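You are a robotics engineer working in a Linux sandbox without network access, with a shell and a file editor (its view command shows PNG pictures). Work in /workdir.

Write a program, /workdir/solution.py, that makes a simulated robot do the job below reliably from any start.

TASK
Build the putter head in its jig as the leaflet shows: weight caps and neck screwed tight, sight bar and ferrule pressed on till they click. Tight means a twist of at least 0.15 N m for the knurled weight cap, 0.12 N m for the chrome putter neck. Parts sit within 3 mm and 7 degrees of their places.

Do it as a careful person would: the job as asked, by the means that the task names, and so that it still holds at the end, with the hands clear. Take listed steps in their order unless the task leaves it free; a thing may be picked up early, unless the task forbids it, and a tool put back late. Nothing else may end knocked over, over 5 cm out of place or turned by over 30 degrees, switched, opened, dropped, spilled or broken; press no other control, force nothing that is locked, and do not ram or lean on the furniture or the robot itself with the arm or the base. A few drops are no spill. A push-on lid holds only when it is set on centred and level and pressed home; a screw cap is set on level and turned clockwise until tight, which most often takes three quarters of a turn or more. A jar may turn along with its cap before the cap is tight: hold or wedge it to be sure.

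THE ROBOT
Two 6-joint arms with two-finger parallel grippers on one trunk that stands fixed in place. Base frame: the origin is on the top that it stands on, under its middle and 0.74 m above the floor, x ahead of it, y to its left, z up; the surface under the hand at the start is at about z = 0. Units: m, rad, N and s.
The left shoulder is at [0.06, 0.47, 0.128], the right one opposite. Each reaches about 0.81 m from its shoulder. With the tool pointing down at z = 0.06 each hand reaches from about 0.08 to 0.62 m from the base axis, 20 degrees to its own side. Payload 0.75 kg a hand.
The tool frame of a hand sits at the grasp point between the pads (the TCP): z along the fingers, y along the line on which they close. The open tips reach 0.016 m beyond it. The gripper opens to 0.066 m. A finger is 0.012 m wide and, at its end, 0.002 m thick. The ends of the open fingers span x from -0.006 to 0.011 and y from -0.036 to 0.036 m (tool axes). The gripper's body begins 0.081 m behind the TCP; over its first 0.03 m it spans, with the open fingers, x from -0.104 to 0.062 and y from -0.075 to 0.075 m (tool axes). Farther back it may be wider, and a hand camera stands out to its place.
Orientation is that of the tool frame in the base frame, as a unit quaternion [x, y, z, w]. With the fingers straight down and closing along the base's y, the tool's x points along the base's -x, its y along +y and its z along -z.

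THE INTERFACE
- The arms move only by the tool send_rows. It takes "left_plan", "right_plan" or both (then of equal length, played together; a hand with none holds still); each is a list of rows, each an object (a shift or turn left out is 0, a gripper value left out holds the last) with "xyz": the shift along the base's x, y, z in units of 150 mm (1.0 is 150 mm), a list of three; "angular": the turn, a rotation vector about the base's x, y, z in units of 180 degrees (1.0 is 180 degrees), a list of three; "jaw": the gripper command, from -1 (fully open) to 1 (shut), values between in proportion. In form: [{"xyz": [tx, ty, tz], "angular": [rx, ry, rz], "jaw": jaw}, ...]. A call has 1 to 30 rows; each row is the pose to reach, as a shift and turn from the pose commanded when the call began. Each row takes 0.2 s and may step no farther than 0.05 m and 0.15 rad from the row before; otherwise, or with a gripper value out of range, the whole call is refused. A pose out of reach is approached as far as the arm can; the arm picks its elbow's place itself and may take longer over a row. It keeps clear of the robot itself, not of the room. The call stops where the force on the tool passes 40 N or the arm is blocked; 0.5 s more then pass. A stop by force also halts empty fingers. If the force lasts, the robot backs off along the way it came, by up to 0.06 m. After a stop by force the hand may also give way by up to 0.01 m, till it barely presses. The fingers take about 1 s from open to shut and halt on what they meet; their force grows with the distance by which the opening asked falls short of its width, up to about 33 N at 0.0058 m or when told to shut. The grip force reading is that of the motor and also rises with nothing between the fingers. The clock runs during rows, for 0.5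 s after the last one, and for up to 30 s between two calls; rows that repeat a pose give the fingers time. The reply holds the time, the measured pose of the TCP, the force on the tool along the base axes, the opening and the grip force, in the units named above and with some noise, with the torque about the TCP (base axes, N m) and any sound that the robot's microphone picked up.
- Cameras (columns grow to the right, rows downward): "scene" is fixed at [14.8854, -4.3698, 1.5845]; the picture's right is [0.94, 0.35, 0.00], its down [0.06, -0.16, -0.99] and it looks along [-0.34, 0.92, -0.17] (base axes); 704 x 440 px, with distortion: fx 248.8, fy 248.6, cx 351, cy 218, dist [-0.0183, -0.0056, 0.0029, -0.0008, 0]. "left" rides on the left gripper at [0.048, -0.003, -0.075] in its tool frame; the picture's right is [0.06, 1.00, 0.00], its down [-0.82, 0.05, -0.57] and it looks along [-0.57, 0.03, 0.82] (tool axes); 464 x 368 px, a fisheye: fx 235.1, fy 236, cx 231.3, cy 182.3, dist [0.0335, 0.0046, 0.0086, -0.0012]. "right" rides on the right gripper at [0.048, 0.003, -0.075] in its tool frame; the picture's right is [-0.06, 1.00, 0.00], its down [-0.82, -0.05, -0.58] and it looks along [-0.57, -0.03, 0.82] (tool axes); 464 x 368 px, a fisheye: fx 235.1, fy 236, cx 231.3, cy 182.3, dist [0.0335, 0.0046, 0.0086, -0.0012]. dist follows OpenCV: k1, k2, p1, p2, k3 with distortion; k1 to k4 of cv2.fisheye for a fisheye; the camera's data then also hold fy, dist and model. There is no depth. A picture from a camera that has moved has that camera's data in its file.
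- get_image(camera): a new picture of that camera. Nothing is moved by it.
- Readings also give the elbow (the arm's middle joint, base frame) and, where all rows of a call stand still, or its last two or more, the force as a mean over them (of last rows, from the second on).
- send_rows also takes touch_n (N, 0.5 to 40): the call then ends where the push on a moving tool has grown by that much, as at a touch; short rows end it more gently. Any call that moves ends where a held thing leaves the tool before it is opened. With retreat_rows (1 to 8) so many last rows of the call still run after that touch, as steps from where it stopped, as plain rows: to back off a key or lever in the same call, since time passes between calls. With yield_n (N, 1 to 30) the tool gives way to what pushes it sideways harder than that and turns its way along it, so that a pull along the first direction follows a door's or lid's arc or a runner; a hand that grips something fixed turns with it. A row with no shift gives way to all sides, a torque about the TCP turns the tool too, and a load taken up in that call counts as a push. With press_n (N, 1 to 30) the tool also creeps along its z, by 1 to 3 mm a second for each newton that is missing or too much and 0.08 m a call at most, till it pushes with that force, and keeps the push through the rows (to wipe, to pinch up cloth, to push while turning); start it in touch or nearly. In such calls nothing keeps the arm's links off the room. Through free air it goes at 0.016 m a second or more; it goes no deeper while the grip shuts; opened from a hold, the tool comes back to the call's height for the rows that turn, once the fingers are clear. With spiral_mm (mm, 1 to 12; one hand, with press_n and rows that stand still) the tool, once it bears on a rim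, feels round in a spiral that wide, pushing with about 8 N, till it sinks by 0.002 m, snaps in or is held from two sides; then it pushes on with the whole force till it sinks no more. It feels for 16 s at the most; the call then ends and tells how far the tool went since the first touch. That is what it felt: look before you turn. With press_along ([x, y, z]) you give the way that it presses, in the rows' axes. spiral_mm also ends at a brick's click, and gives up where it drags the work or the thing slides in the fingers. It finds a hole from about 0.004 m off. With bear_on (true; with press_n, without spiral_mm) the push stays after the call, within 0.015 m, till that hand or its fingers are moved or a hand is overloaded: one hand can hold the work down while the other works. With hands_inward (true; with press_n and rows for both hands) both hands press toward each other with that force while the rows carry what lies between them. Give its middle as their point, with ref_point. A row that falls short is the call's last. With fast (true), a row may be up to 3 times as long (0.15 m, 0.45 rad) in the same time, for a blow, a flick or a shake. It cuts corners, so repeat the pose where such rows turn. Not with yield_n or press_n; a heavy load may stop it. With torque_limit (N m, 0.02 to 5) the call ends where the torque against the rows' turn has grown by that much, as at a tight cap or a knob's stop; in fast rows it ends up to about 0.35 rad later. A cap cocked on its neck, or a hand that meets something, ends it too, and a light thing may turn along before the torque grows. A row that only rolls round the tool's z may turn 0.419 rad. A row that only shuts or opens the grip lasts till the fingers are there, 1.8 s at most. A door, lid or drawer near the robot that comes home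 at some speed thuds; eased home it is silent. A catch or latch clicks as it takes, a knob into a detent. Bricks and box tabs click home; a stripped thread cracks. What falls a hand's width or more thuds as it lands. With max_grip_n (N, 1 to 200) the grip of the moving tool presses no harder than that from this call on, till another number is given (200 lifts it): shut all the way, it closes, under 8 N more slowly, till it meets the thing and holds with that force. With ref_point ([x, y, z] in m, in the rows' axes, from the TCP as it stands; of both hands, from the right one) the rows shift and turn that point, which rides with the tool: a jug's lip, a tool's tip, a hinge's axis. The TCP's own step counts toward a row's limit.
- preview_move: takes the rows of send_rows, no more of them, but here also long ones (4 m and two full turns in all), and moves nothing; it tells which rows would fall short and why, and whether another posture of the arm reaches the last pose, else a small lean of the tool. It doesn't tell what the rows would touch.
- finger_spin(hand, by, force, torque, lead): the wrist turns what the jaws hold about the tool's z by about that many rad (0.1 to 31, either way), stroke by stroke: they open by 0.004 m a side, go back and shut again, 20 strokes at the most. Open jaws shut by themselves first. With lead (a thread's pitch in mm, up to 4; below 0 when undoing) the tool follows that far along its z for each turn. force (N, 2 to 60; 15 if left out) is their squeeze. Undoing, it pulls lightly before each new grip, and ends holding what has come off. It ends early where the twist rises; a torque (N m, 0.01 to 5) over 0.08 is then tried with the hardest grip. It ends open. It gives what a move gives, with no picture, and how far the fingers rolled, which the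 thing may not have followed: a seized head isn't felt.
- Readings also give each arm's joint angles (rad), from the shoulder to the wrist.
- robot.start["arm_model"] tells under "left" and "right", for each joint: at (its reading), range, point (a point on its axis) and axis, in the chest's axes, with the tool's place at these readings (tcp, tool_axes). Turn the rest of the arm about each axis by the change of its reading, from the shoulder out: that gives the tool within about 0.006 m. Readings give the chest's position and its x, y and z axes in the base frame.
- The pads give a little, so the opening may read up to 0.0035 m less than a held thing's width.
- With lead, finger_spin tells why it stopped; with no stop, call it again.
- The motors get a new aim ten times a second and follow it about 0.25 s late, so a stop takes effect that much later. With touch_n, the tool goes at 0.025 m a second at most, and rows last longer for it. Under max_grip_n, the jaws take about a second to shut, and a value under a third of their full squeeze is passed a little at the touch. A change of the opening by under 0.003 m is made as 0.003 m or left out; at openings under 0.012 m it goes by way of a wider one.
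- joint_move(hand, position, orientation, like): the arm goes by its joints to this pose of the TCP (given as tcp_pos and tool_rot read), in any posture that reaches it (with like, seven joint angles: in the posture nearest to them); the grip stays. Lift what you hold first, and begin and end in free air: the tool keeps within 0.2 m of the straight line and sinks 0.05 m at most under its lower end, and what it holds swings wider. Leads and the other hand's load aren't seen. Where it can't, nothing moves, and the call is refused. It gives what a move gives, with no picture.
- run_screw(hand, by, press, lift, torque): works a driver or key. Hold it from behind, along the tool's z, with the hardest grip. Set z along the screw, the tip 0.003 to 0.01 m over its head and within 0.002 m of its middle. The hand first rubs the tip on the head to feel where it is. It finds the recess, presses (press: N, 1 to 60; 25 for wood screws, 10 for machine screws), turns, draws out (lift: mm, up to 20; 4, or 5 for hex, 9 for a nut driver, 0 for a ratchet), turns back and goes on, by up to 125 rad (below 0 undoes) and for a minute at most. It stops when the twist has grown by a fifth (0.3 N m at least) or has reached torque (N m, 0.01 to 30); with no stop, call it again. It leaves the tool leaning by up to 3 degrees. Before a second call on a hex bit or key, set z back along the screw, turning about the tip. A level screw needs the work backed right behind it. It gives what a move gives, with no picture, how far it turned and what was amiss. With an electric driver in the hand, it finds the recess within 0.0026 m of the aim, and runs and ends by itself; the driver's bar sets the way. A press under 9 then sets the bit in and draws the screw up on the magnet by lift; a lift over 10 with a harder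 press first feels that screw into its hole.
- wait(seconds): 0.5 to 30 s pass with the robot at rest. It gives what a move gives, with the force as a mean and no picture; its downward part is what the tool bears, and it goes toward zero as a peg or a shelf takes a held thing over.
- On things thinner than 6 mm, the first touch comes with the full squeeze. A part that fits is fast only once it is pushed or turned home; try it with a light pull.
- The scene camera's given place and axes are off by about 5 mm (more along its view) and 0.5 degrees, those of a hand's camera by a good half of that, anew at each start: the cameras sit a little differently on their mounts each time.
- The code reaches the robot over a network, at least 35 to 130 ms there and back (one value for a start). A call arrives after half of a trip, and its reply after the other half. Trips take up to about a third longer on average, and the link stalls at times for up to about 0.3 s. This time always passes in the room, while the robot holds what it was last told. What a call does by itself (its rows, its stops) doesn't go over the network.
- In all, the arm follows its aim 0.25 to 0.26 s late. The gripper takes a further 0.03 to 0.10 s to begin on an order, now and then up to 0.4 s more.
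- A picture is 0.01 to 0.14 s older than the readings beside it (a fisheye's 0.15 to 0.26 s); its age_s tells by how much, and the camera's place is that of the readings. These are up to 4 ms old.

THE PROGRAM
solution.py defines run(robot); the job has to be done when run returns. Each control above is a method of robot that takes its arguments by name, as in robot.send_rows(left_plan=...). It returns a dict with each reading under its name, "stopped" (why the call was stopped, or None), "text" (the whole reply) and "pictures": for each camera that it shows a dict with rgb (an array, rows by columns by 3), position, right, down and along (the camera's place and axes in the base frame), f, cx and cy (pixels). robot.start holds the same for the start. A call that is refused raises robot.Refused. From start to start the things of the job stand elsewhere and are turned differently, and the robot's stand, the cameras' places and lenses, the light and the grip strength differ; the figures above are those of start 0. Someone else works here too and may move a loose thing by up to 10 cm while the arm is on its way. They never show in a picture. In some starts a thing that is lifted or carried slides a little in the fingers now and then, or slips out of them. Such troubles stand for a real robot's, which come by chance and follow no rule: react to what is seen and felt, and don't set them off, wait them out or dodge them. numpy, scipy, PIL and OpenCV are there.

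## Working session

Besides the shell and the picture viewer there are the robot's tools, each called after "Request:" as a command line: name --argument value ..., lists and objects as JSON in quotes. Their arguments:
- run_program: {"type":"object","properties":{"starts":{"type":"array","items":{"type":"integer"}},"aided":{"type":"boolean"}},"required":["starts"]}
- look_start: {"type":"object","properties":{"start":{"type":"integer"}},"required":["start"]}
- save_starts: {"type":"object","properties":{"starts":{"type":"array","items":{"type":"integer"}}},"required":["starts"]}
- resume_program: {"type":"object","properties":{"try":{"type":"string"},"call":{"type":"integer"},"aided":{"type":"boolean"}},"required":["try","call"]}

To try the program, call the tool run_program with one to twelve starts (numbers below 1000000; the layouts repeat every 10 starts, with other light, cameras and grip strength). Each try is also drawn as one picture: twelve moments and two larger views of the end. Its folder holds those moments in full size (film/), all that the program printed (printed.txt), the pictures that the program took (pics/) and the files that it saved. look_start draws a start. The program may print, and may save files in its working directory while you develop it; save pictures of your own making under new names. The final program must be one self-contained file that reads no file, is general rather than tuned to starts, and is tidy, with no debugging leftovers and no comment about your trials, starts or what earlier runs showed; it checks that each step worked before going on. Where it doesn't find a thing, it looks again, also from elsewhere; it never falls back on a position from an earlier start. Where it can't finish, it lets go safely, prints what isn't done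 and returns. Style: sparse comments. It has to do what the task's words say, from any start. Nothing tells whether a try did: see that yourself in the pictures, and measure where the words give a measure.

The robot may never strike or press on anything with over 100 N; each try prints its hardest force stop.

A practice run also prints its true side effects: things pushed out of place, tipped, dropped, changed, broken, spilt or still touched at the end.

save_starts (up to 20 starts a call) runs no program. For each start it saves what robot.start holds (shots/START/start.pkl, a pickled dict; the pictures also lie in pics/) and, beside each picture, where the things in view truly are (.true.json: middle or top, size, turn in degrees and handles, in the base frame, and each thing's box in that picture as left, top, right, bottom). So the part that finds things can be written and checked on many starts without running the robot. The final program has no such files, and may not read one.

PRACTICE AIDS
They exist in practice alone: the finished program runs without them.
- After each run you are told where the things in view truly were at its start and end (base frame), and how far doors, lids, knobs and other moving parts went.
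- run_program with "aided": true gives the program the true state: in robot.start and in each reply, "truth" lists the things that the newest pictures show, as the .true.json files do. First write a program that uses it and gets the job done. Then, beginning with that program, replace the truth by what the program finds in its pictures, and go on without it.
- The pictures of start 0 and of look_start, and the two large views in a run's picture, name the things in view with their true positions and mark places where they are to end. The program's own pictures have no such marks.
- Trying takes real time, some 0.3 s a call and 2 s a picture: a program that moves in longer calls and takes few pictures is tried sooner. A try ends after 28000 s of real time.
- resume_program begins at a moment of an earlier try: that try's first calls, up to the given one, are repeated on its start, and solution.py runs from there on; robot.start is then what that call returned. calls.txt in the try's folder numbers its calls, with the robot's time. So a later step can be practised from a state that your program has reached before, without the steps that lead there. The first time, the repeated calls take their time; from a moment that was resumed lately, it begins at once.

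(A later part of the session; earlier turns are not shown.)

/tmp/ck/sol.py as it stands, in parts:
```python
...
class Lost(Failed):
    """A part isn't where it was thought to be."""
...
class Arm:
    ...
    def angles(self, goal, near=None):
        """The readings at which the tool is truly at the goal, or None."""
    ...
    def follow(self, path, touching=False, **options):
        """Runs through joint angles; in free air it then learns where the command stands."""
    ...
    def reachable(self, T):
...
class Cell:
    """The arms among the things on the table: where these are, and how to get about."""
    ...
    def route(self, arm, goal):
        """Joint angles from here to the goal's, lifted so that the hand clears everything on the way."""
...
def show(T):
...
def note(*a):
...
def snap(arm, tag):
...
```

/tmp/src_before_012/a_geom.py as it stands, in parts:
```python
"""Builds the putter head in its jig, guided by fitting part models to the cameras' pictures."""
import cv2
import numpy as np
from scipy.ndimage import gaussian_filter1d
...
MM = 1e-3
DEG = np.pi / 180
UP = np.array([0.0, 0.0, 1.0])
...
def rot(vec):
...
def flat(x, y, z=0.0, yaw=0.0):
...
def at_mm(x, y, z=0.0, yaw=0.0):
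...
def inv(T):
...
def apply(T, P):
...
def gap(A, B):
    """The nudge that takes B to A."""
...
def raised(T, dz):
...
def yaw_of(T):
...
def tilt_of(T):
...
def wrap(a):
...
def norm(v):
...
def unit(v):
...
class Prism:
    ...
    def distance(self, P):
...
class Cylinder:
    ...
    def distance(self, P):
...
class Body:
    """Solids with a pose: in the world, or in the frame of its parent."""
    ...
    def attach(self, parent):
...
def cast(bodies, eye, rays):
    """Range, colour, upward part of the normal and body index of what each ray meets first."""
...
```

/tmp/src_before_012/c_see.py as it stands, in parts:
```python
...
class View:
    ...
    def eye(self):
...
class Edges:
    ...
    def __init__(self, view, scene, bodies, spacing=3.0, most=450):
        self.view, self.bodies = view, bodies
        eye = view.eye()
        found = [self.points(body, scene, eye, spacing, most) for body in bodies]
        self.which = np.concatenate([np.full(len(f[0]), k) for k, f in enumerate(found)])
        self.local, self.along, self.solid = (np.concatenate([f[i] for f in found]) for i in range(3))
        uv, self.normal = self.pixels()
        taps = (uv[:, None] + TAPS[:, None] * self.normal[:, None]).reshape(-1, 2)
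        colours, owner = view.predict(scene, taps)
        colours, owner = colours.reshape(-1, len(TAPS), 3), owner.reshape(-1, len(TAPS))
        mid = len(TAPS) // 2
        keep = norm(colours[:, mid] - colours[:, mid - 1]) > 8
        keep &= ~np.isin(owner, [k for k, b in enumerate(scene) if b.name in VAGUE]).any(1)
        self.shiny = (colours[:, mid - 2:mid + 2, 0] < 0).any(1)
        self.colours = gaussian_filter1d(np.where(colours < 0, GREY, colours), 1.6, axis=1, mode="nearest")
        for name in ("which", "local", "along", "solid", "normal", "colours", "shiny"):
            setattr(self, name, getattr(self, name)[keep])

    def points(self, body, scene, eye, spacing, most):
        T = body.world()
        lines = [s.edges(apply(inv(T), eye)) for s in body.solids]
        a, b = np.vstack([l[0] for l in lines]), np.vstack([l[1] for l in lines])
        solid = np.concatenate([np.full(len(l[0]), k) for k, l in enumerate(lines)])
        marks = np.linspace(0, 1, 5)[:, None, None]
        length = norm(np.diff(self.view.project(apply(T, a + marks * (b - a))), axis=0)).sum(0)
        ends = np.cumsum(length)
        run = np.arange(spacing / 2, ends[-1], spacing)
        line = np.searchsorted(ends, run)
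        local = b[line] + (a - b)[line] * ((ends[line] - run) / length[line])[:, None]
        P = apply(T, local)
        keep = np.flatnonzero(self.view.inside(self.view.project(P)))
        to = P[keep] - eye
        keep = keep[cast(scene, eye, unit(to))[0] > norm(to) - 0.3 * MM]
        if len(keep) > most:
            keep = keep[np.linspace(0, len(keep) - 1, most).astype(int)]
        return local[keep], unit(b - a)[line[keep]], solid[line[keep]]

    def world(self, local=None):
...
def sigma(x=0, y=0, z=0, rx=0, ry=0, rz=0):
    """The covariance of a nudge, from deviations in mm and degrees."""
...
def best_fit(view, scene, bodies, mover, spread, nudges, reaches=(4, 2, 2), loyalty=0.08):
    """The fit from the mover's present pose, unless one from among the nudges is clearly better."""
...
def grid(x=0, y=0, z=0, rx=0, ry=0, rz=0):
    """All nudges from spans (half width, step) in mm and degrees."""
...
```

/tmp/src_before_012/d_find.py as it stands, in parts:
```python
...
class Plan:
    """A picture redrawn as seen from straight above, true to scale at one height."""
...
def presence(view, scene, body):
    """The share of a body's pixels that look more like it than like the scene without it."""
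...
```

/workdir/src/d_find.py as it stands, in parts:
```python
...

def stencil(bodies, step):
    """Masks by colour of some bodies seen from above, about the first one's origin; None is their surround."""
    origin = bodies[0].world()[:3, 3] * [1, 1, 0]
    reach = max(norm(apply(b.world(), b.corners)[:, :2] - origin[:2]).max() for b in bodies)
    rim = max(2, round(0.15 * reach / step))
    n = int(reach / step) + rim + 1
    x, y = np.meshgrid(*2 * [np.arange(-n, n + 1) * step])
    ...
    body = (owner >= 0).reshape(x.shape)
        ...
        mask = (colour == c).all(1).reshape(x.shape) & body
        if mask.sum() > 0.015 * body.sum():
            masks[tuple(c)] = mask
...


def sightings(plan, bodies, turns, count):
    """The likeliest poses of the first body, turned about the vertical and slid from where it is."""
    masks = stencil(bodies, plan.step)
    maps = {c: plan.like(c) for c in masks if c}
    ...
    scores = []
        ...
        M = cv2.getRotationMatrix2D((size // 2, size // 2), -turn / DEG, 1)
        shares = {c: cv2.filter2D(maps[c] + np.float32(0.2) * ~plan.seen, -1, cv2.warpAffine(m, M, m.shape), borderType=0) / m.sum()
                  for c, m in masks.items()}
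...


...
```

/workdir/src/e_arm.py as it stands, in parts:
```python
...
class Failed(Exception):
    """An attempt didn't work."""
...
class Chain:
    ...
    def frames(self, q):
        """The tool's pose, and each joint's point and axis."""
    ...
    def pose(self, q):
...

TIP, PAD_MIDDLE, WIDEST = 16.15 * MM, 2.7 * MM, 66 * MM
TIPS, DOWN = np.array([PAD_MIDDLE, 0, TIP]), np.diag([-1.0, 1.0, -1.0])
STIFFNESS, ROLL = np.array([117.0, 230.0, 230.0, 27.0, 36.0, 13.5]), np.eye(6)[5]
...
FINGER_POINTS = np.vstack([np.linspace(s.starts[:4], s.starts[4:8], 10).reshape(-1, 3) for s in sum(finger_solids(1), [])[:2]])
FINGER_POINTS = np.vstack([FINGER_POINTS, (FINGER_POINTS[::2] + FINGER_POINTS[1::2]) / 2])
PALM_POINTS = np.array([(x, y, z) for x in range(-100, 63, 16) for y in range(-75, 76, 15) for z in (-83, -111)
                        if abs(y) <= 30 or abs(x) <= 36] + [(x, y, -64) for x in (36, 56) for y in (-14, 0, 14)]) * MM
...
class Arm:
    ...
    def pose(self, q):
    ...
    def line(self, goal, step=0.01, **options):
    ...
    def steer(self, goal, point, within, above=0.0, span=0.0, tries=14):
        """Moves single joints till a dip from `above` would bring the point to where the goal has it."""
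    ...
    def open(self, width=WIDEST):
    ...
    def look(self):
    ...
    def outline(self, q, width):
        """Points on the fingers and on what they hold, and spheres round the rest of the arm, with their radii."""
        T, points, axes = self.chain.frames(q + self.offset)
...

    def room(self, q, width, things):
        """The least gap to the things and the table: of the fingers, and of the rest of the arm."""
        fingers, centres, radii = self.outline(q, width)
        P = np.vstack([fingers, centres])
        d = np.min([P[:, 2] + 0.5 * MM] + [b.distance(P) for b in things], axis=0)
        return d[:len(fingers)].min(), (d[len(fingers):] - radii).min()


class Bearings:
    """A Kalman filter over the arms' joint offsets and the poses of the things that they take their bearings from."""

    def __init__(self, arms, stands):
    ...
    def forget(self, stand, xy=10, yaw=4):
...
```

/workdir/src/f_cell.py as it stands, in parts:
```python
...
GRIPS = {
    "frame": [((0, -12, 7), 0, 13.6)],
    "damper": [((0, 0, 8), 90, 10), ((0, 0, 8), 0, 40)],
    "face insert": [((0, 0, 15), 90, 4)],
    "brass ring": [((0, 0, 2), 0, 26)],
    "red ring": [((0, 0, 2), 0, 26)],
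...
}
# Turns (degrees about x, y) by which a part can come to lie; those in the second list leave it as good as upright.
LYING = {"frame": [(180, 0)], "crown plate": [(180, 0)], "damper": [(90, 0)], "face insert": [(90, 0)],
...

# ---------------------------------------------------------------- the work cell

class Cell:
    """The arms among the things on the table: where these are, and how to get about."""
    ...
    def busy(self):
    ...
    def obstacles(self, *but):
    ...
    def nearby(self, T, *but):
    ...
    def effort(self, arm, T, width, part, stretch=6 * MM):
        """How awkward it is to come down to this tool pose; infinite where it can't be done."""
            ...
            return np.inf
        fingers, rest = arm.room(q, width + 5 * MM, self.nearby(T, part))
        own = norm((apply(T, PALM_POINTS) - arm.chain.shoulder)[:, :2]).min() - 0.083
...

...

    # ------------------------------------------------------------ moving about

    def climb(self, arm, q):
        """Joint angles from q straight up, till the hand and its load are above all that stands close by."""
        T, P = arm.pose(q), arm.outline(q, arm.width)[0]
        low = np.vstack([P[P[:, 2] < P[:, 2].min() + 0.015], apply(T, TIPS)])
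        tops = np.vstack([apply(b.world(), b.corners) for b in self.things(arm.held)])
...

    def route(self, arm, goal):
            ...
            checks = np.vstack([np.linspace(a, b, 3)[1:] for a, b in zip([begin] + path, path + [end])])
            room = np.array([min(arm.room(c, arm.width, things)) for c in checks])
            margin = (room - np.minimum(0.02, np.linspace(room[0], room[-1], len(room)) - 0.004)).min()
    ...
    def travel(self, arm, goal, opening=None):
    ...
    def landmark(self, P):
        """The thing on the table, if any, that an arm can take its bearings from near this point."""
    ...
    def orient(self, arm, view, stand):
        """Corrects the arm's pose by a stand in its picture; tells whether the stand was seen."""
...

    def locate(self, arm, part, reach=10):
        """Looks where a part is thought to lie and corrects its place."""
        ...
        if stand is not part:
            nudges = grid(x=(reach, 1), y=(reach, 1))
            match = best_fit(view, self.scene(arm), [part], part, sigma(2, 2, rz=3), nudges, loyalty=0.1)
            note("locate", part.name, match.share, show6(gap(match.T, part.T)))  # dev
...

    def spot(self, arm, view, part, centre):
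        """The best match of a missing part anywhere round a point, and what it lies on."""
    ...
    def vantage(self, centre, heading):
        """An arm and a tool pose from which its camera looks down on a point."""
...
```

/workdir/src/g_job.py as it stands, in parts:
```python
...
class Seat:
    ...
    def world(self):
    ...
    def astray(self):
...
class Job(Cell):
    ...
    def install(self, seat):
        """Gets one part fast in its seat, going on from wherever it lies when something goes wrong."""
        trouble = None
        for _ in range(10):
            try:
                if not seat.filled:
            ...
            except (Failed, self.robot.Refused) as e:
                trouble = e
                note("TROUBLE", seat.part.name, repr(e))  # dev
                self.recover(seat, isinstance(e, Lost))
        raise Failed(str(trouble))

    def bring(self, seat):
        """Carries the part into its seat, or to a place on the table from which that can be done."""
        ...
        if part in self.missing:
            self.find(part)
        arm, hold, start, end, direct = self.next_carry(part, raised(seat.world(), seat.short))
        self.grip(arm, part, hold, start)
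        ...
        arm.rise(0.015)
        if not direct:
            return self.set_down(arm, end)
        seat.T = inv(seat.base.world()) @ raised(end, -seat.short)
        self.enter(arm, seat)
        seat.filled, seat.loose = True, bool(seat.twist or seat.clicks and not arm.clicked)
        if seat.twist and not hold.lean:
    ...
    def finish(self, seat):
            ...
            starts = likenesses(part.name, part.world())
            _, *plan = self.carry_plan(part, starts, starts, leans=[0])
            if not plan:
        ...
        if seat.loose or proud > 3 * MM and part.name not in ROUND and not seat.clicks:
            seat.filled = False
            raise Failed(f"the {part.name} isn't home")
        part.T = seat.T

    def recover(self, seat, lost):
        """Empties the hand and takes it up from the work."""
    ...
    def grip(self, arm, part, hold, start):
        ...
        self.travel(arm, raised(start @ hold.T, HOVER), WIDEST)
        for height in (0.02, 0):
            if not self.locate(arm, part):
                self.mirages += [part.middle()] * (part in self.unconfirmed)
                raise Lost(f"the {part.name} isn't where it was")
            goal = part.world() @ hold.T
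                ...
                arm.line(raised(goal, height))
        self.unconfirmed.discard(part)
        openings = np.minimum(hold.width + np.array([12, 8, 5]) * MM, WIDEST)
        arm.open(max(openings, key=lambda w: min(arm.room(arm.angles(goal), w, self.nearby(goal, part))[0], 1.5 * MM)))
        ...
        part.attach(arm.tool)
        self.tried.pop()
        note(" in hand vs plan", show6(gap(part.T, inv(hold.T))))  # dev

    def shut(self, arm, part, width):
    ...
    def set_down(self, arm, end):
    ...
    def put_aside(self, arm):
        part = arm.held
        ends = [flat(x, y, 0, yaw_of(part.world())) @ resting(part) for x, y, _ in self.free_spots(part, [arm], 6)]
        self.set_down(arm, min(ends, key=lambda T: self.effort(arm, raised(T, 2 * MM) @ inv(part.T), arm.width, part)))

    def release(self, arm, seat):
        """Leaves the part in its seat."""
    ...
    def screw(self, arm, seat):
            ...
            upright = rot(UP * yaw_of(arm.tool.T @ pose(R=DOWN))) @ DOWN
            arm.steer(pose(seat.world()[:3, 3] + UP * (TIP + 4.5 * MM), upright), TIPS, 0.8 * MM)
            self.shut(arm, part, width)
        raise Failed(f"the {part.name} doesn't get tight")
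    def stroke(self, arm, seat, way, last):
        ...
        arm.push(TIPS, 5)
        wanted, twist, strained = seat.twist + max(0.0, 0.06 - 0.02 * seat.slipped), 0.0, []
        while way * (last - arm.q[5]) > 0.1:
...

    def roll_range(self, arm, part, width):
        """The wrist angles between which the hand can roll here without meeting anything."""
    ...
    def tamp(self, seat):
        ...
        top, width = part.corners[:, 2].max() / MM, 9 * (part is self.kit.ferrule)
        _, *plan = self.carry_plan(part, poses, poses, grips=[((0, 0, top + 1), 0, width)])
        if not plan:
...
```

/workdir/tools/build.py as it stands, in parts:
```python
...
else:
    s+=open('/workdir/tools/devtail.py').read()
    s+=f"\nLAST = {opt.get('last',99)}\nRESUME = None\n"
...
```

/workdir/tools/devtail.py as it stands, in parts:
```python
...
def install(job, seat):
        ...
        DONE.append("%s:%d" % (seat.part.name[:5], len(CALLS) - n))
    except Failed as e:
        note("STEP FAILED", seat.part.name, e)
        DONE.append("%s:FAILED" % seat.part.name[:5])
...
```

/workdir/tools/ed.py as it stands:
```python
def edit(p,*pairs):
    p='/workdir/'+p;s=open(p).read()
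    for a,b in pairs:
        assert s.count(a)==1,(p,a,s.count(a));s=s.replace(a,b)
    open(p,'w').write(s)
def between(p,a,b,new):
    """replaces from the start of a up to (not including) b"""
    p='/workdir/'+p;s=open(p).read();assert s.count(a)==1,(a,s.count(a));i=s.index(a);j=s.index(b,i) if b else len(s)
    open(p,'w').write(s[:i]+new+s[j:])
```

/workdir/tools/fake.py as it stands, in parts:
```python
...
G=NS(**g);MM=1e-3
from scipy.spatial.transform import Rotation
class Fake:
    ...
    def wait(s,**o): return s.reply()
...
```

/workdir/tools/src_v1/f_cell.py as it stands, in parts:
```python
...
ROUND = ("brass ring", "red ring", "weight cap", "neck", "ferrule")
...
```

View /workdir/view/a.png

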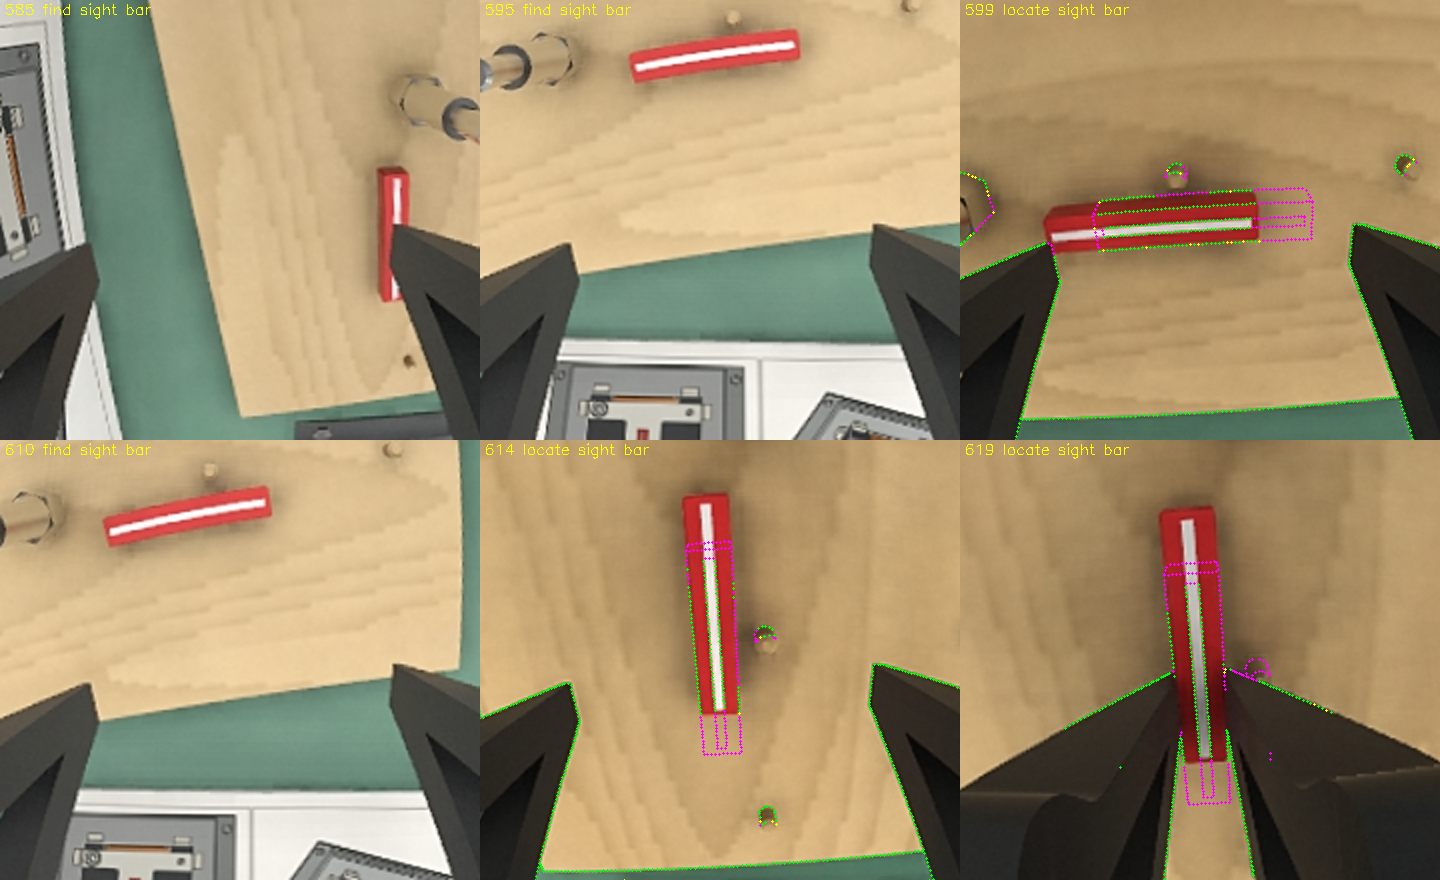

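```bash
cd /workdir; rm -rf tools/src_v2; cp -r src tools/src_v2; cat > /tmp/e1.py <<'EOF'
import sys;sys.path.insert(0,'/workdir/tools')
from ed import *
edit('src/a_geom.py',("from scipy.spatial","from scipy.optimize import linprog\nfrom scipy.spatial"))
edit('src/c_see.py',
("self.local, self.along, self.solid = (np.concatenate([f[i] for f in found]) for i in range(3))","self.local, self.along = (np.concatenate([f[i] for f in found]) for i in range(2))"),
('"along", "solid", ','"along", '),
("        solid = np.concatenate([np.full(len(l[0]), k) for k, l in enumerate(lines)])\n",""),
(", solid[line[keep]]\n","\n"))
edit('src/d_find.py',
("def stencil(bodies, step):","def stencil(bodies, step, least):"),
("mask.sum() > 0.015 * body.sum()","mask.sum() > least * body.sum()"),
("def sightings(plan, bodies, turns, count):","def sightings(plan, bodies, turns, count, least=0.015):"),
("stencil(bodies, plan.step)","stencil(bodies, plan.step, least)"),
("np.float32(0.2) * ~plan.seen","np.float32(0.1) * ~plan.seen"))
open('/workdir/src/d_find.py','a').write('''

def gaps_under(part, things):
    """Points on the part's underside, from its middle, and their heights above what lies beneath."""
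    P, middle = apply(part.world(), part.corners), part.middle()
    xy = np.stack(np.meshgrid(*np.linspace(P.min(0), P.max(0), 24).T[:2]), -1).reshape(-1, 2)
    up = unit(np.c_[xy - middle[:2], np.full(len(xy), 3.0)])
    depth, _, _, owner = cast([part], middle - 3 * UP, up)
    P = (up * depth[:, None] - 3 * UP)[owner == 0]
    return P, cast(things, middle + 3 * UP, unit(P - 3 * UP))[0] - norm(P - 3 * UP)


def beds(part, things, eye):
    """Where along the line of sight the part can rest: level, and tilted by what lies under it, if that is uneven."""
    def move(dz, a=0.0, b=0.0):
        middle, turn = part.middle(), rot([np.arctan(b), -np.arctan(a), 0])
        part.T = pose(middle + (middle - eye) * dz / (middle - eye)[2] - turn @ middle, turn) @ part.T
        return part.T

    for _ in range(2):
        P, gaps = gaps_under(part, things)
        level = move(-np.median(gaps - P[:, 2]) - P[:, 2].min())
    P, gaps = gaps_under(part, things)
    if np.ptp(gaps - P[:, 2]) < MM:
        return [level]
    for _ in range(2):
        P, gaps = gaps_under(part, things)
        move(*linprog([1, 0, 0], -np.c_[np.ones(len(P)), P[:, :2]], gaps, bounds=[(None, None)] + 2 * [(-0.4, 0.4)]).x)
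    return [level, part.T]
''')
between('src/e_arm.py','    def room(self, q, width, things):','\n\nclass Bearings','''    def room(self, q, width, things):
        """The least gaps to the things and the table: of the fingers, of the hand, and of the arm's links."""
        groups = self.outline(q, width)
        P = np.vstack([points for points, _ in groups])
        d = np.min([P[:, 2] + 0.5 * MM] + [b.distance(P) for b in things], axis=0)
        cuts = np.cumsum([len(points) for points, _ in groups])
        gaps = [part.min() - radius for part, (_, radius) in zip(np.split(d, cuts), groups)]
        return np.array([gaps[0], min(gaps[1:3]), min(gaps[3:])])
''')
between('src/e_arm.py','        """Points on the fingers and on what they hold','    def room(','''        """Spheres (centres, radius) round the fingers with their load, the palm, the wrist, the forearm and the upper arm."""
        T, points, axes = self.chain.frames(q + self.offset)
        fingers = [(FINGER_POINTS + [0, width / 2, 0]) * [1, s, 1] for s in (1, -1)]
        fingers += [apply(self.held.T, self.held.corners)] if self.held else []
        along = np.linspace(0, 1, 24)[:, None]
        upper = rot(axes[1] * -0.197 * self.chain.signs[1]) @ (points[2] - points[1]) * 0.98
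        return [(apply(self.shift @ T, np.vstack(fingers)), 0.0), (apply(self.shift @ T, PALM_POINTS), 0.006),
                (points[4] + 0.45 * along[::3] * (T[:3, 3] - points[4]), 0.036),
                (points[2] + along * (points[4] - points[2]), 0.036), (points[1] + along * upper, 0.02)]

''')
between('src/f_cell.py','# Turns (degrees about x, y) by which','\n\n# ---------------------------------------------------------------- the work cell','''# The turns (degrees about x, y) by which a part can come to lie otherwise than upright.
LYING = {"damper": [(90, 0)], "face insert": [(90, 0)], "sight bar": [(0, 90), (0, -90), (0, 180)],
         "brass ring": [(90, 0)], "red ring": [(90, 0)], "weight cap": [(90, 0), (180, 0)],
         "neck": [(0, 93.6)], "ferrule": [(90, 0)]}
UPRIGHT = (0, 0)
REVERSIBLE = ("damper", "face insert", "sight bar")
SCREWED = ("weight cap", "neck")
LEANS, TIPPING = (0, -12, 12, -20, 20, -28, 28, -35, 35, -42, 42), (-40, -44, 48)
HOVER = 0.045


class Hold:
    """The tool's pose in the frame of the part that it grips."""

    def __init__(self, T, width, lean, cost):
        self.T, self.width, self.lean = T, width, lean
        self.cost = cost + 0.08 * abs(lean) + 0.5 * (lean > 0) + 0.7 * (lean != 0)


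def pointing(closing, lean):
    """Fingers down, closing along a heading; a positive lean lowers the camera's side (degrees)."""
    return rot(UP * (closing - 90) * DEG) @ rot([0, -lean * DEG, 0]) @ DOWN


def holds(name, leans=LEANS, grips=None):
    found = []
    for k, (tips, closing, width) in enumerate(grips or GRIPS[name]):
        for flip, lean in product((0,) if name in ROUND else (0, 180), leans):
            R, place = pointing(closing + flip, lean), (np.array(tips) + UP * 5 * abs(np.sin(lean * DEG))) * MM
            found.append(Hold(pose(place - R @ (SCREW_TIPS if name in SCREWED and not lean else TIPS), R), width * MM, lean, 0.7 * k))
    return found


def middle_holds(part, leans):
    """Holds round the middle of a part, whichever way it lies."""
    body, found = Body(part.name, part.solids, resting(part, posture(part))), []
    for closing in (0, 90, 180, 270):
        axis = rot(UP * closing * DEG)[:, 0]
        width = 2 * (0.1 - cast([body], body.middle() + 0.1 * axis, -axis[None])[0][0])
        for lean, depth in product(leans, (3, 1, -1)) if width < 0.056 else ():
            R = pointing(closing, lean)
            found.append(Hold(inv(body.T) @ pose(body.middle() - R @ (TIPS - UP * depth * MM), R), width, lean, 0.4 * (3 - depth)))
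    return found


def likenesses(name, T):
    """The poses that are as good as T, with a slight liking for T itself."""
    turns = range(0, 360, 60 if name == "neck" else 30) if name in ROUND else (0, 180) if name in REVERSIBLE else (0,)
    return [(T @ at_mm(0, 0, 0, a), 0.5 * (name in REVERSIBLE and a > 0)) for a in turns]


def postures(part):
    return [UPRIGHT] + LYING.get(part.name, [])


def posture(part):
    return max(postures(part), key=lambda turn: rot(np.r_[turn, 0] * DEG)[2] @ part.world()[2, :3])


def resting(body, turn=UPRIGHT):
    """The body's pose when it lies turned like this on the table, with its middle over the origin."""
    R = rot(np.r_[turn, 0] * DEG)
    P = body.corners @ R.T
    return pose(-np.r_[(P.min(0) + P.max(0))[:2] / 2, P[:, 2].min()], R)
''')
edit('src/a_geom.py',("import cv2\n","from itertools import product\n\nimport cv2\n"))
edit('src/e_arm.py',("TIP, PAD_MIDDLE, WIDEST = 16.15 * MM, 2.7 * MM, 66 * MM\nTIPS, DOWN = np.array([PAD_MIDDLE, 0, TIP]), np.diag([-1.0, 1.0, -1.0])",
"TIP, WIDEST, DOWN = 16.15 * MM, 66 * MM, np.diag([-1.0, 1.0, -1.0])\nTIPS, SCREW_TIPS = np.array([2.7 * MM, 0, TIP]), np.array([0.8 * MM, 0, TIP])"))

between('src/f_cell.py','        fingers, rest = arm.room(q, width + 5 * MM','    # ------------------------------------------------------------ moving about','''        fingers, hand, links = arm.room(q, width + 5 * MM, self.nearby(T, part))
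        own = norm((apply(T, PALM_POINTS) - arm.chain.shoulder)[:, :2]).min() - 0.083
        if fingers < 0.3 * MM or hand < -3 * MM or links < -20 * MM or own < 0:
            return np.inf
        failures = sum(norm(gap(T, old) * [1, 1, 1, 0.03, 0.03, 0.03]) < 0.006 for old in self.tried)
        tight = sum(3 * max(0, 1 - d / 0.03) ** 2 for d in (min(hand, links), spare, 2 * own)) + 20 * (links < -10 * MM)
        return 2 / (1 + fingers / MM) + tight + 0.2 * q[5] ** 2 + 2 * failures

    def easiest(self, arm, hold, part, poses):
        return min(((self.effort(arm, T @ hold.T, hold.width, part) + cost, T) for T, cost in poses), key=lambda c: c[0])

    def carry_plan(self, part, choices, starts, ends, limit=np.inf):
        """The cost, arm, hold, start and end of the easiest carry from one of some poses to one of some others."""
        best = (limit,)
        for hold, arm in product(sorted(choices, key=lambda h: h.cost), self.arms) if ends else ():
            if hold.cost < best[0]:
                first, start = self.easiest(arm, hold, part, starts)
                if hold.cost + first < best[0]:
                    second, end = self.easiest(arm, hold, part, ends)
                    if hold.cost + first + second < best[0]:
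                        best = (hold.cost + first + second, arm, hold, start, end)
        return best

    def free_spots(self, part, arms, count=3, ample=0.04):
        """Bare places on the table that these arms reach."""
        P = np.array([(x, y, 0.004) for x in np.arange(0.06, 0.5, 0.02) for y in np.arange(-0.4, 0.4, 0.02)])
        size = norm(apply(resting(part, posture(part)), part.corners)[:, :2]).max()
        room = np.min([b.distance(P) for b in self.obstacles(part)], axis=0) - size
        spare = np.min([[arm.chain.spare(pose(p + UP * HOVER, DOWN)) for p in P] for arm in arms], axis=0)
        score = np.minimum(room, ample) + np.minimum(spare, ample) - 0.1 * norm(P - self.kit.jig.T[:3, 3])
        score[(room < 0.012) | (self.fixtures[1].distance(P) < 0.1)] = -np.inf
        spots = []
        while len(spots) < count and score.max() > -np.inf:
            spots.append(P[score.argmax()] * [1, 1, 0])
            score[norm(P - spots[-1]) < 0.05] = -np.inf
        return spots

    def next_carry(self, part, goal):
        """The arm, hold, start and end of the next carry, and whether it ends at the goal or on the table."""
        turn, direct = posture(part), False
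        starts = likenesses(part.name, part.world())[:None if part.name in ROUND and max(turn) % 180 == 0 else 1]
        steady = part.parent in (None, self.kit.board, self.kit.rest) and tilt_of(part.world()) < 2 * DEG
        if turn != UPRIGHT:
            plan = self.tipping_plan(part, starts, turn)
        elif steady or part is self.kit.insert:
            plan, direct = self.placing_plan(part, starts, goal)
        else:
            plan = None
        if not plan and turn == UPRIGHT and part is not self.kit.insert:
            spots = sum((self.free_spots(part, [arm], 2) for arm in self.arms), [])
            ends = [(flat(*P, yaw * DEG) @ resting(part), 0) for P in spots for yaw in range(0, 360, 45)]
            plan, direct = self.carry_plan(part, holds(part.name) + middle_holds(part, LEANS[:5]), starts, ends)[1:], False
        if not plan:
            raise Failed(f"no arm reaches the {part.name} and its place")
        note("plan", part.name, turn, plan[0].side, "lean", plan[1].lean, "w", plan[1].width / MM, direct, show(plan[2] @ plan[1].T), show(plan[3] @ plan[1].T))  # dev
        return *plan, direct

    def placing_plan(self, part, starts, goal):
        """The carry to the goal, or the first of two by way of the table where that is much easier."""
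        choices, ends = holds(part.name), likenesses(part.name, goal)
        cost, *plan = self.carry_plan(part, choices, starts, ends)
        direct = True
        for P in self.free_spots(part, self.arms) if cost > 5 and part is not self.kit.insert else ():
            for yaw in (0,) if part.name in ROUND else (0, 90, 180, 270):
                stop = likenesses(part.name, flat(*P, yaw_of(goal) + yaw * DEG) @ resting(part))[:len(starts)]
                second = self.carry_plan(part, choices, stop, ends, cost - 3)
                first = self.carry_plan(part, choices, starts, stop, cost - 3 - second[0]) if len(second) > 1 else second
                if len(first) > 1:
                    cost, plan, direct = first[0] + second[0] + 3, first[1:], False
        return plan, direct

    def tipping_plan(self, part, starts, turn):
        """The carry that tips a fallen part a quarter turn toward upright, or takes it to where there is room for that."""
        after = resting(part, tuple(a // 2 for a in turn) if max(turn) == 180 else UPRIGHT)
        spots = sum((self.free_spots(part, [arm], 3, 0.09) for arm in self.arms), [])
        places = [flat(*P, yaw * DEG) for P in spots for yaw in range(0, 360, 30)]
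        tipping = [h for h in middle_holds(part, TIPPING) if (after @ h.T)[2, 2] < -0.5]
        cost, *plan = self.carry_plan(part, tipping, starts, [(raised(T @ after, MM), 0) for T in places], 16)
        if plan or not tipping:
            return plan
        stops = [T @ resting(part, turn) for T in places]
        ready = [min(self.effort(arm, T @ h.T, h.width, part) + h.cost for arm in self.arms for h in tipping[::3]) for T in stops]
        ends = sorted(zip(stops, ready), key=lambda end: end[1])[:12]
        return self.carry_plan(part, middle_holds(part, LEANS[:7]), starts, ends)[1:]

''')
edit('src/f_cell.py',
("arm.outline(q, arm.width)[0]\n","arm.outline(q, arm.width)[0][0]\n"),
("np.array([min(arm.room(c, arm.width, things)) for c in checks])","np.array([arm.room(c, arm.width, things) for c in checks])"),
("    def locate(self, arm, part, reach=10):","    def locate(self, arm, part, reach):"),
("nudges = grid(x=(reach, 1), y=(reach, 1))\n","nudges = grid(x=(reach, 1 + reach / 48), y=(reach, 1 + reach / 48))\n"),
)
between('src/f_cell.py','    def spot(self',None,'''    def vantage(self, centre, heading, ahead=0.04, height=0.1):
        """An arm and a tool pose from which its camera looks down on a point."""
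        options = []
        for arm, turn, lean, back in product(self.arms, np.arange(-180, 180, 30) * DEG, (0, 20 * DEG), (0, 0.05, 0.1)):
            inward = unit((arm.chain.shoulder - centre) * [1, 1, 0])
            T = flat(*centre[:2] + back * inward[:2], height, turn) @ pose((ahead - 0.2 * lean, 0, 0), pointing(90, lean / DEG))
            cost = self.effort(arm, raised(T, -0.02), WIDEST, None) + 30 * back + 2 * lean
            options.append((cost + 1.5 * abs(wrap(turn - heading)) + 2 * arm.parked, arm, T))
        cost, arm, T = min(options, key=lambda o: o[0])
        return (arm, T) if cost < 20 else (None, None)

    def shot(self, centre, turn, *place):
        """A picture of a point with the hand turned on by an angle, and the hand as it stood then; None if out of reach."""
        arm, T = self.vantage(centre, yaw_of(self.busy().tool.T @ pose(R=DOWN)) + turn * DEG, *place)
        if arm is None:
            return None
        self.travel(arm, T, WIDEST)
        view, stand = arm.look(), self.landmark(centre * [1, 1, 0])
        if stand:
            self.orient(arm, view, stand)
        view.camera, *hand = [Body(b.name, b.solids, b.world()) for b in [arm.camera] + arm.bodies]
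        for body in [view.camera] + hand:
            body.attach(stand)
        snap(arm, "shot")  # dev
        return view, hand + [self.kit.leaflet]

    def guesses(self, shot, part, centre, half):
        """Poses in which a part would cover the likeliest patches of a picture, round a point."""
        (view, hiders), things, found = shot, self.things(), []
        plan = Plan(view, hiders, centre, half, 0.0012, 0.015, things + hiders)
        for turn in postures(part):
            part.T = resting(part, turn)
            spins = np.arange(0, 1 if part.name in ROUND and max(turn) % 180 == 0 else 360, 12) * DEG
            rise = UP * 1.5 * part.middle()[2]
            for part.T in sightings(plan, [part], spins, 3, 0.2):
                seen = part.middle() * [1, 1, 0] + UP * plan.z
                ray = unit(seen - view.eye())
                foot = view.eye() - rise + ray * cast(things, view.eye() - rise, ray[None])[0]
                part.T = pose(foot - seen * [1, 1, 0]) @ part.T
                found += beds(part, things, view.eye())
        return found

    def likelihood(self, shot, part, reach):
        """Fits a missing part to a picture near where it is put; tells how well it is seen there."""
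        view, scene = shot[0], self.things() + shot[1]
        tilt = 4 * (np.abs(part.T[2, :3] - resting(part, posture(part))[2, :3]).max() > 0.02)
        nudges = grid(x=(reach, 1), y=(reach, 1), rz=(8, 4) if reach > 4 else 0)
        match = best_fit(view, scene + [part], [part], part, sigma(reach, reach, tilt / 4, tilt, tilt, 2 * reach), nudges, (5, 3, 2), 0)
        part.T = match.T
        return match.share * presence(view, scene, part)

    def rank(self, shots, part, poses):
        """Scores and poses, best first, fitted to the first picture and checked in the others."""
        ranked = []
        for part.T in poses:
            scores, T, middle = [self.likelihood(shots[0], part, 6)], part.T, part.middle()
            for shot in shots[1:] if scores[0] > 0.1 else ():
                scores.append(self.likelihood(shot, part, 4) * np.exp(-0.5 * (norm(part.middle() - middle) / 0.004) ** 2))
                part.T = T
            doubts = sum(norm(middle - P) < 0.004 and posture(part) == turn for P, turn in self.mirages)
            ranked.append((sum(scores) / len(shots) * 0.6 ** doubts * (1 if posture(part) == UPRIGHT else 0.9), T))
            note("  rank", part.name, posture(part), show(T), middle / MM, scores, doubts)  # dev
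        return sorted(ranked, key=lambda r: -r[0])

    def find(self, part, hints=()):
        """Looks for a missing part, first where it was last and then farther off, and confirms it from another side."""
        last, part.parent = part.middle() * [1, 1, 0], None
        around = [np.array([x, y, 0]) for x in (0.12, 0.3, 0.45) for y in np.arange(-0.6, 0.61, 0.2)]
        around.sort(key=lambda P: norm(P - last))
        for centre, turn, height in [(last, 0, 0.1), (last, 180, 0.1), (last, 90, 0.14)] + [(P, 0, 0.16) for P in around[:14]]:
            first = self.shot(centre, turn, 0.04, height)
            near = [T for T in hints if norm(T[:2, 3] - centre[:2]) < 0.1]
            ranked = self.rank([first], part, self.guesses(first, part, centre, 0.16) + near) if first else [(0, None)]
            if ranked[0][0] < 0.15:
                continue
            part.T = ranked[0][1]
            centre = part.middle()
            second = self.shot(centre, 120, -0.015, 0.085)
            if second:
                poses = self.guesses(second, part, centre, 0.05) + [T for _, T in ranked[:3]] + near
                ranked = self.rank([second, first], part, poses)
            score, part.T = ranked[0]
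            note("find", part.name, score, posture(part), show(part.T))  # dev
            snap(self.busy(), "find " + part.name)  # dev
            if score > 0.22:
                things = self.things()
                under = cast(things, part.middle() + UP, -UP[None])[3][0]
                part.attach(things[under] if under >= 0 else None)
                self.missing.discard(part)
                self.unconfirmed.add(part)
                if part in self.landmarks:
                    self.bearings.forget(part)
                return
        part.T = pose(last)
        raise Failed(f"the {part.name} is nowhere to be seen")
''')

edit('src/g_job.py',
("        for _ in range(10):\n            try:","        for _ in range(16):\n            try:"),
("            self.find(part)\n","""            self.find(part, [raised(seat.world(), h) for h in (0, seat.entry / 2)])
            if seat.astray() < 2.5 * MM and seat.height() < seat.entry - MM and tilt_of(part.world()) < 7 * DEG:
                seat.take(self)
                return
"""),
("self.carry_plan(part, starts, starts, leans=[0])","self.carry_plan(part, holds(part.name, [0]), starts, starts)"),
("self.carry_plan(part, poses, poses, grips=[((0, 0, top + 1), 0, width)])","self.carry_plan(part, holds(part.name, LEANS, [((0, 0, top + 1), 0, width)]), poses, poses)"),
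("        for height in (0.02, 0):\n            if not self.locate(arm, part):\n                self.mirages += [part.middle()] * (part in self.unconfirmed)\n",
 "        for height, reach in ((0.02, 24), (0, 10)):\n            if not self.locate(arm, part, reach):\n"),
("        self.unconfirmed.discard(part)\n        openings","        openings"),
("        self.tried.pop()\n","        self.tried.pop()\n        self.unconfirmed.discard(part)\n"),
("            seat.filled = False\n            seat.part.attach(None)\n","            seat.filled = False\n            self.mirages += [(seat.part.middle(), posture(seat.part))] * (seat.part in self.unconfirmed)\n            seat.part.attach(None)\n"),
("        if not direct:\n            return self.set_down(arm, end)\n","""        if not direct:
            fallen = posture(part) != UPRIGHT
            self.set_down(arm, end)
            return self.missing.add(part) if fallen else None
"""),
("        ends = [flat(x, y, 0, yaw_of(part.world())) @ resting(part) for x, y, _ in self.free_spots(part, [arm], 6)]\n",
 "        rest = resting(part, posture(part))\n        ends = [flat(*P, yaw_of(part.world() @ inv(rest))) @ rest for P in self.free_spots(part, [arm], 6)]\n"),
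("seat.take(self)\n                return\n","""part.attach(seat.base)
                seat.T = min((T for T, _ in likenesses(part.name, seat.T)), key=lambda T: norm(gap(T, part.T)[3:]))
                seat.filled, seat.loose = True, bool(seat.twist or seat.clicks)
                return
"""),
("            arm.steer(pose(seat.world()[:3, 3] + UP * (TIP + 4.5 * MM), upright), TIPS, 0.8 * MM)\n",
 "            arm.steer(pose(seat.world()[:3, 3] + UP * 4 * MM - upright @ SCREW_TIPS, upright), TIPS, 0.8 * MM)\n"),
)
between('src/g_job.py','        wanted, twist, strained = seat.twist','    def roll_range','''        wanted, twist, strained, width = seat.twist + max(0.0, 0.06 - 0.02 * seat.slipped), 0.0, [], arm.width
        while way * (last - arm.q[5]) > 0.1:
            before = arm.tool.T[:2, 3]
            reading = arm.twist(way * min(0.1 if strained else 0.3, way * (last - arm.q[5])))
            twist = reading - np.median(seat.easy)
            note(" twist", arm.q[5], twist, arm.torque, "h", (arm.tool.T[2, 3] - TIP - seat.world()[2, 3]) / MM, norm((arm.tool.T - seat.world())[:2, 3]) / MM, arm.force, arm.width / MM)  # dev
            if twist > wanted and np.mean([reading, arm.twist(0), arm.twist(0)]) - np.median(seat.easy) > wanted:
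                note("TIGHT", twist, np.median(seat.easy), len(seat.easy), arm.torque, seat.slipped)  # dev
                seat.loose = False
                return
            if twist < 0.1 and not strained:
                seat.easy.append(reading)
            else:
                strained.append(arm.tool.T[:2, 3])
            if len(strained) > 12 or norm(arm.tool.T[:2, 3] - (strained + [before])[0]) > 2 * MM or arm.width < width - 2 * MM:
                seat.slipped += bool(strained)
                note("SLIP", len(strained))  # dev
                return
            strained = strained if twist > 0.06 else []

''')
EOF
python3 /tmp/e1.py && python3 tools/build.py dev && (timeout 500 python3 tools/fake.py 1 10 ; grep -E "plan|TROUBLE" /tmp/fake/notes.txt | cut -c1-150)
```

```text
2085 lines
#3 plan frame (0, 0) right lean 0 w 13.60 True (244.9 55.2 23.2 y1.5 t0.0) (283.0 -122.9 37.2 y0.4 t0.0)
#11  in hand vs plan [-0.26 -0.20 0.03 | 0.01 -0.05 0.07]
#27 plan damper (0, 0) right lean 0 w 10.00 True (390.4 -360.3 32.2 y82.9 t0.0) (257.7 -120.6 51.2 y90.4 t0.0)
#36  in hand vs plan [-0.03 0.10 0.04 | -0.04 -0.01 0.12]
#52 plan face insert (0, 0) left lean 20 w 4.00 True (176.6 217.7 40.8 y-98.6 t20.0) (246.4 -120.4 53.8 y-89.6 t20.0)
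#62  in hand vs plan [0.24 -0.02 -0.03 | 0.06 0.05 0.16]
#78 plan brass ring (0, 0) right lean 0 w 26.00 True (270.4 -371.8 26.2 y22.9 t0.0) (326.9 -160.4 36.1 y30.4 t0.0)
#88  in hand vs plan [0.10 0.02 0.04 | -0.01 0.01 -0.47]
#104 plan brass ring (0, 0) right lean 0 w 26.00 True (277.8 -312.3 26.2 y22.9 t0.0) (325.4 -81.4 36.1 y60.4 t0.0)
#112  in hand vs plan [0.11 -0.09 -0.00 | 0.02 -0.00 -0.02]
#128 plan red ring (0, 0) right lean 0 w 26.00 True (255.7 -492.3 26.2 y-7.1 t0.0) (325.9 -159.4 44.1 y60.4 t0.0)
#136  in hand vs plan [0.10 -0.13 0.04 | 0.01 0.02 0.05]
#152 plan red ring (0, 0) right lean 0 w 26.00 True (262.9 -431.3 26.2 y22.9 t0.0) (325.4 -81.5 44.1 y60.4 t0.0)
#160  in hand vs plan [0.10 0.05 0.03 | -0.01 0.01 -0.24]
#176 plan weight cap (0, 0) right lean 0 w 24.00 True (335.6 -320.4 27.2 y22.9 t0.0) (324.9 -161.1 53.1 y60.4 t0.0)
#184  in hand vs plan [0.12 0.07 0.03 | -0.02 0.05 -0.09]
#235 plan weight cap (0, 0) right lean 0 w 24.00 True (328.2 -380.0 27.2 y22.9 t0.0) (324.4 -83.1 53.1 y60.4 t0.0)
#243  in hand vs plan [0.11 0.07 0.02 | 0.01 0.01 -0.33]
#294 plan crown plate (0, 0) left lean 0 w 34.00 False (251.9 203.3 33.5 y-8.7 t0.0) (251.7 59.9 17.1 y0.4 t0.0)
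#303  in hand vs plan [0.13 0.00 0.02 | -0.06 -0.05 0.03]
#312 plan crown plate (0, 0) right lean 0 w 34.00 True (251.6 59.8 17.1 y0.4 t0.0) (284.9 -123.1 51.1 y0.3 t0.0)
#322  in hand vs plan [0.31 0.04 0.00 | 0.01 0.02 0.01]
#341 plan sight bar (0, 0) right lean 0 w 10.00 True (377.4 -464.4 29.2 y82.9 t0.0) (305.9 -122.9 61.1 y0.3 t0.0)
#350  in hand vs plan [-0.09 0.11 0.03 | -0.03 -0.00 -0.03]
#366 plan neck (0, 0) right lean 0 w 16.00 True (320.8 -439.9 27.2 y-7.1 t0.0) (258.9 -167.5 59.1 y60.3 t0.0)
#374  in hand vs plan [0.13 0.02 -0.02 | -0.03 0.02 0.59]
#412 plan ferrule (0, 0) right lean 0 w 14.00 True (315.3 -499.7 29.2 y-7.1 t0.0) (259.8 -165.9 103.4 y60.4 t0.0)
#422  in hand vs plan [0.12 0.10 -0.00 | -0.02 0.02 -0.07]
#3 plan frame (0, 0) right lean 0 w 13.60 True (396.4 -297.9 23.1 y11.7 t0.0) (394.9 -118.1 37.1 y-0.1 t0.0)
#11  in hand vs plan [0.14 0.16 0.03 | 0.02 -0.01 -0.05]
#27 plan damper (0, 0) left lean 42 w 10.00 True (365.8 97.6 33.2 y64.6 t42.0) (414.9 -109.3 52.2 y-90.0 t42.0)
#37  in hand vs plan [0.06 0.15 -0.05 | -0.06 0.00 -0.07]
#54 plan face insert (0, 0) right lean 0 w 4.00 True (393.1 -508.7 39.1 y65.2 t0.0) (426.2 -115.4 52.1 y90.0 t0.0)
#64  in hand vs plan [-0.12 0.13 0.02 | -0.03 -0.01 0.07]
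#80 plan brass ring (0, 0) left lean 20 w 26.00 True (485.7 76.3 27.8 y4.6 t20.0) (346.7 -76.5 37.8 y-60.0 t20.0)
#91  in hand vs plan [-0.19 0.32 0.08 | -0.04 0.00 0.04]
#106 plan brass ring (0, 0) left lean 35 w 26.00 True (459.0 28.2 27.6 y-55.4 t35.0) (344.7 -151.0 37.6 y-60.0 t35.0)
#114  in hand vs plan [0.17 0.33 -0.09 | 0.15 0.02 0.20]
#129 plan red ring (0, 0) left lean 20 w 26.00 True (538.5 187.5 27.8 y-55.4 t20.0) (346.7 -76.5 45.8 y-59.9 t20.0)
#137  in hand vs plan [0.22 0.25 -0.05 | 0.03 -0.01 0.02]
#152 plan red ring (0, 0) left lean -35 w 26.00 True (519.4 141.2 24.5 y64.6 t35.0) (348.3 -145.6 42.5 y90.1 t35.0)
#161  in hand vs plan [0.05 0.08 0.07 | -0.00 0.03 -0.02]
#176 plan weight cap (0, 0) left lean 20 w 24.00 True (406.0 49.5 28.8 y-25.4 t20.0) (346.6 -76.4 54.8 y-59.9 t20.0)
#185  in hand vs plan [0.08 0.03 0.01 | 0.07 -0.02 0.21]
#208  in hand vs plan [-0.01 -0.17 0.01 | 0.01 0.03 -0.26]
#247 plan weight cap (0, 0) left lean 35 w 24.00 True (428.1 105.4 28.6 y-25.4 t35.0) (344.7 -150.9 54.6 y-59.9 t35.0)
#257  in hand vs plan [0.09 0.01 -0.06 | 0.03 -0.02 0.06]
#280  in hand vs plan [0.02 -0.10 -0.01 | 0.01 0.02 0.26]
#319 plan crown plate (0, 0) right lean 0 w 34.00 True (327.4 -481.2 33.4 y-24.8 t0.0) (393.0 -117.9 51.1 y0.1 t0.0)
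#327  in hand vs plan [0.10 -0.01 0.03 | 0.01 0.04 -0.03]
#346 plan sight bar (0, 0) left lean 28 w 54.00 True (409.9 202.7 30.9 y-25.4 t28.0) (369.3 -112.7 62.9 y-89.9 t28.0)
#354 TROUBLE sight bar Lost('the fingers missed the sight bar')
#396 TROUBLE sight bar Failed('the sight bar is nowhere to be seen')
#442 TROUBLE sight bar Failed('the sight bar is nowhere to be seen')
#488 TROUBLE sight bar Failed('the sight bar is nowhere to be seen')
#534 TROUBLE sight bar Failed('the sight bar is nowhere to be seen')
#580 TROUBLE sight bar Failed('the sight bar is nowhere to be seen')
#626 TROUBLE sight bar Failed('the sight bar is nowhere to be seen')
#672 TROUBLE sight bar Failed('the sight bar is nowhere to be seen')
```

```bash
cd /workdir; cat > tools/x_drop.py <<'EOF'

# dev test: drop each part once on its way, then let the normal code recover
BUDGET, SKIP = 2600, True
RNG, DROPPED = [], set()
TUMBLE, ONLY = 0.65, None
real_enter, real_screw, real_find = Job.enter, Job.screw, Cell.find


def enter(job, arm, seat):
    part = arm.held
    if not RNG:
        RNG.append(np.random.default_rng(int(abs(job.robot.start["left_tcp_pos"][0] * 1e4 + job.robot.start["right_tcp_pos"][1] * 1e6))))
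    rng = RNG[0]
    if part in DROPPED or part is job.kit.insert or ONLY and part.name not in ONLY:
        return real_enter(job, arm, seat)
    DROPPED.add(part)
    goal = raised(seat.world(), seat.entry + 0.02) @ inv(part.T)
    path = job.route(arm, arm.angles(arm.reachable(goal)))
    path = path[:rng.integers(2, len(path) + 1)]
    if rng.random() < TUMBLE and part.name not in ("frame", "crown plate"):
        arm.follow(path)
        for _ in range(30):
            a = rng.random() * 2 * np.pi
            axis = part.world()[:3, 0 if part is job.kit.damper else 1] * np.sign(a - np.pi) if part.name not in ROUND else np.array([np.cos(a), np.sin(a), 0])
            T = pose(arm.tool.T[:3, 3] + UP * 0.004 * _, rot(axis * rng.uniform(55, 70) * DEG) @ arm.tool.T[:3, :3])
            q = arm.angles(T)
            if q is not None and q[4] > 0.3 and abs(q[5]) < 2.8 and arm.room(q, WIDEST, job.obstacles(part)).min() > 0.012:
                job.travel(arm, T)
                break
        note("DROP tumbled", part.name, show(part.world()))
        arm.open(min(WIDEST, arm.width + 0.012))
        job.robot.wait(seconds=1)
    else:
        arm.follow(path[:-1])
        note("DROP plain", part.name, show(part.world()))
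        w = min(WIDEST, arm.width + 0.008)
        arm.held = None
        arm.follow(path[-1:], opening=w)
    raise Lost("dropped on purpose")


def screw(job, arm, seat):
    seat.loose = False
    arm.held = None
    job.release(arm, seat)


def install2(job, seat):
    if seat.twist:
        seat.short, seat.twist0 = 0.0, seat.twist
    return install(job, seat)


Job.enter = enter
EOF
python3 - <<'EOF'
import sys;sys.path.insert(0,'/workdir/tools')
from ed import *
between('tools/x_drop.py','def screw(job','Job.enter = enter','')
edit('src/g_job.py',("""        trouble = None
        for _ in range(16):""","""        troubles = []
        for _ in range(20):"""),
("""                trouble = e
""","""                troubles.append(str(e))
"""),
("""                self.recover(seat, isinstance(e, Lost))
        raise Failed(str(trouble))""","""                self.recover(seat, isinstance(e, Lost))
                if troubles.count(str(e)) > (8 if isinstance(e, Lost) else 2):
                    raise
        raise Failed(f"the {seat.part.name} doesn't get into its place")"""))
edit('tools/devtail.py',("    except Failed as e:\n        note(\"STEP FAILED\"","    except (Failed, job.robot.Refused) as e:\n        note(\"STEP FAILED\""))
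EOF
python3 tools/build.py dev tools/x_drop.py
```

```text
2129 lines
```

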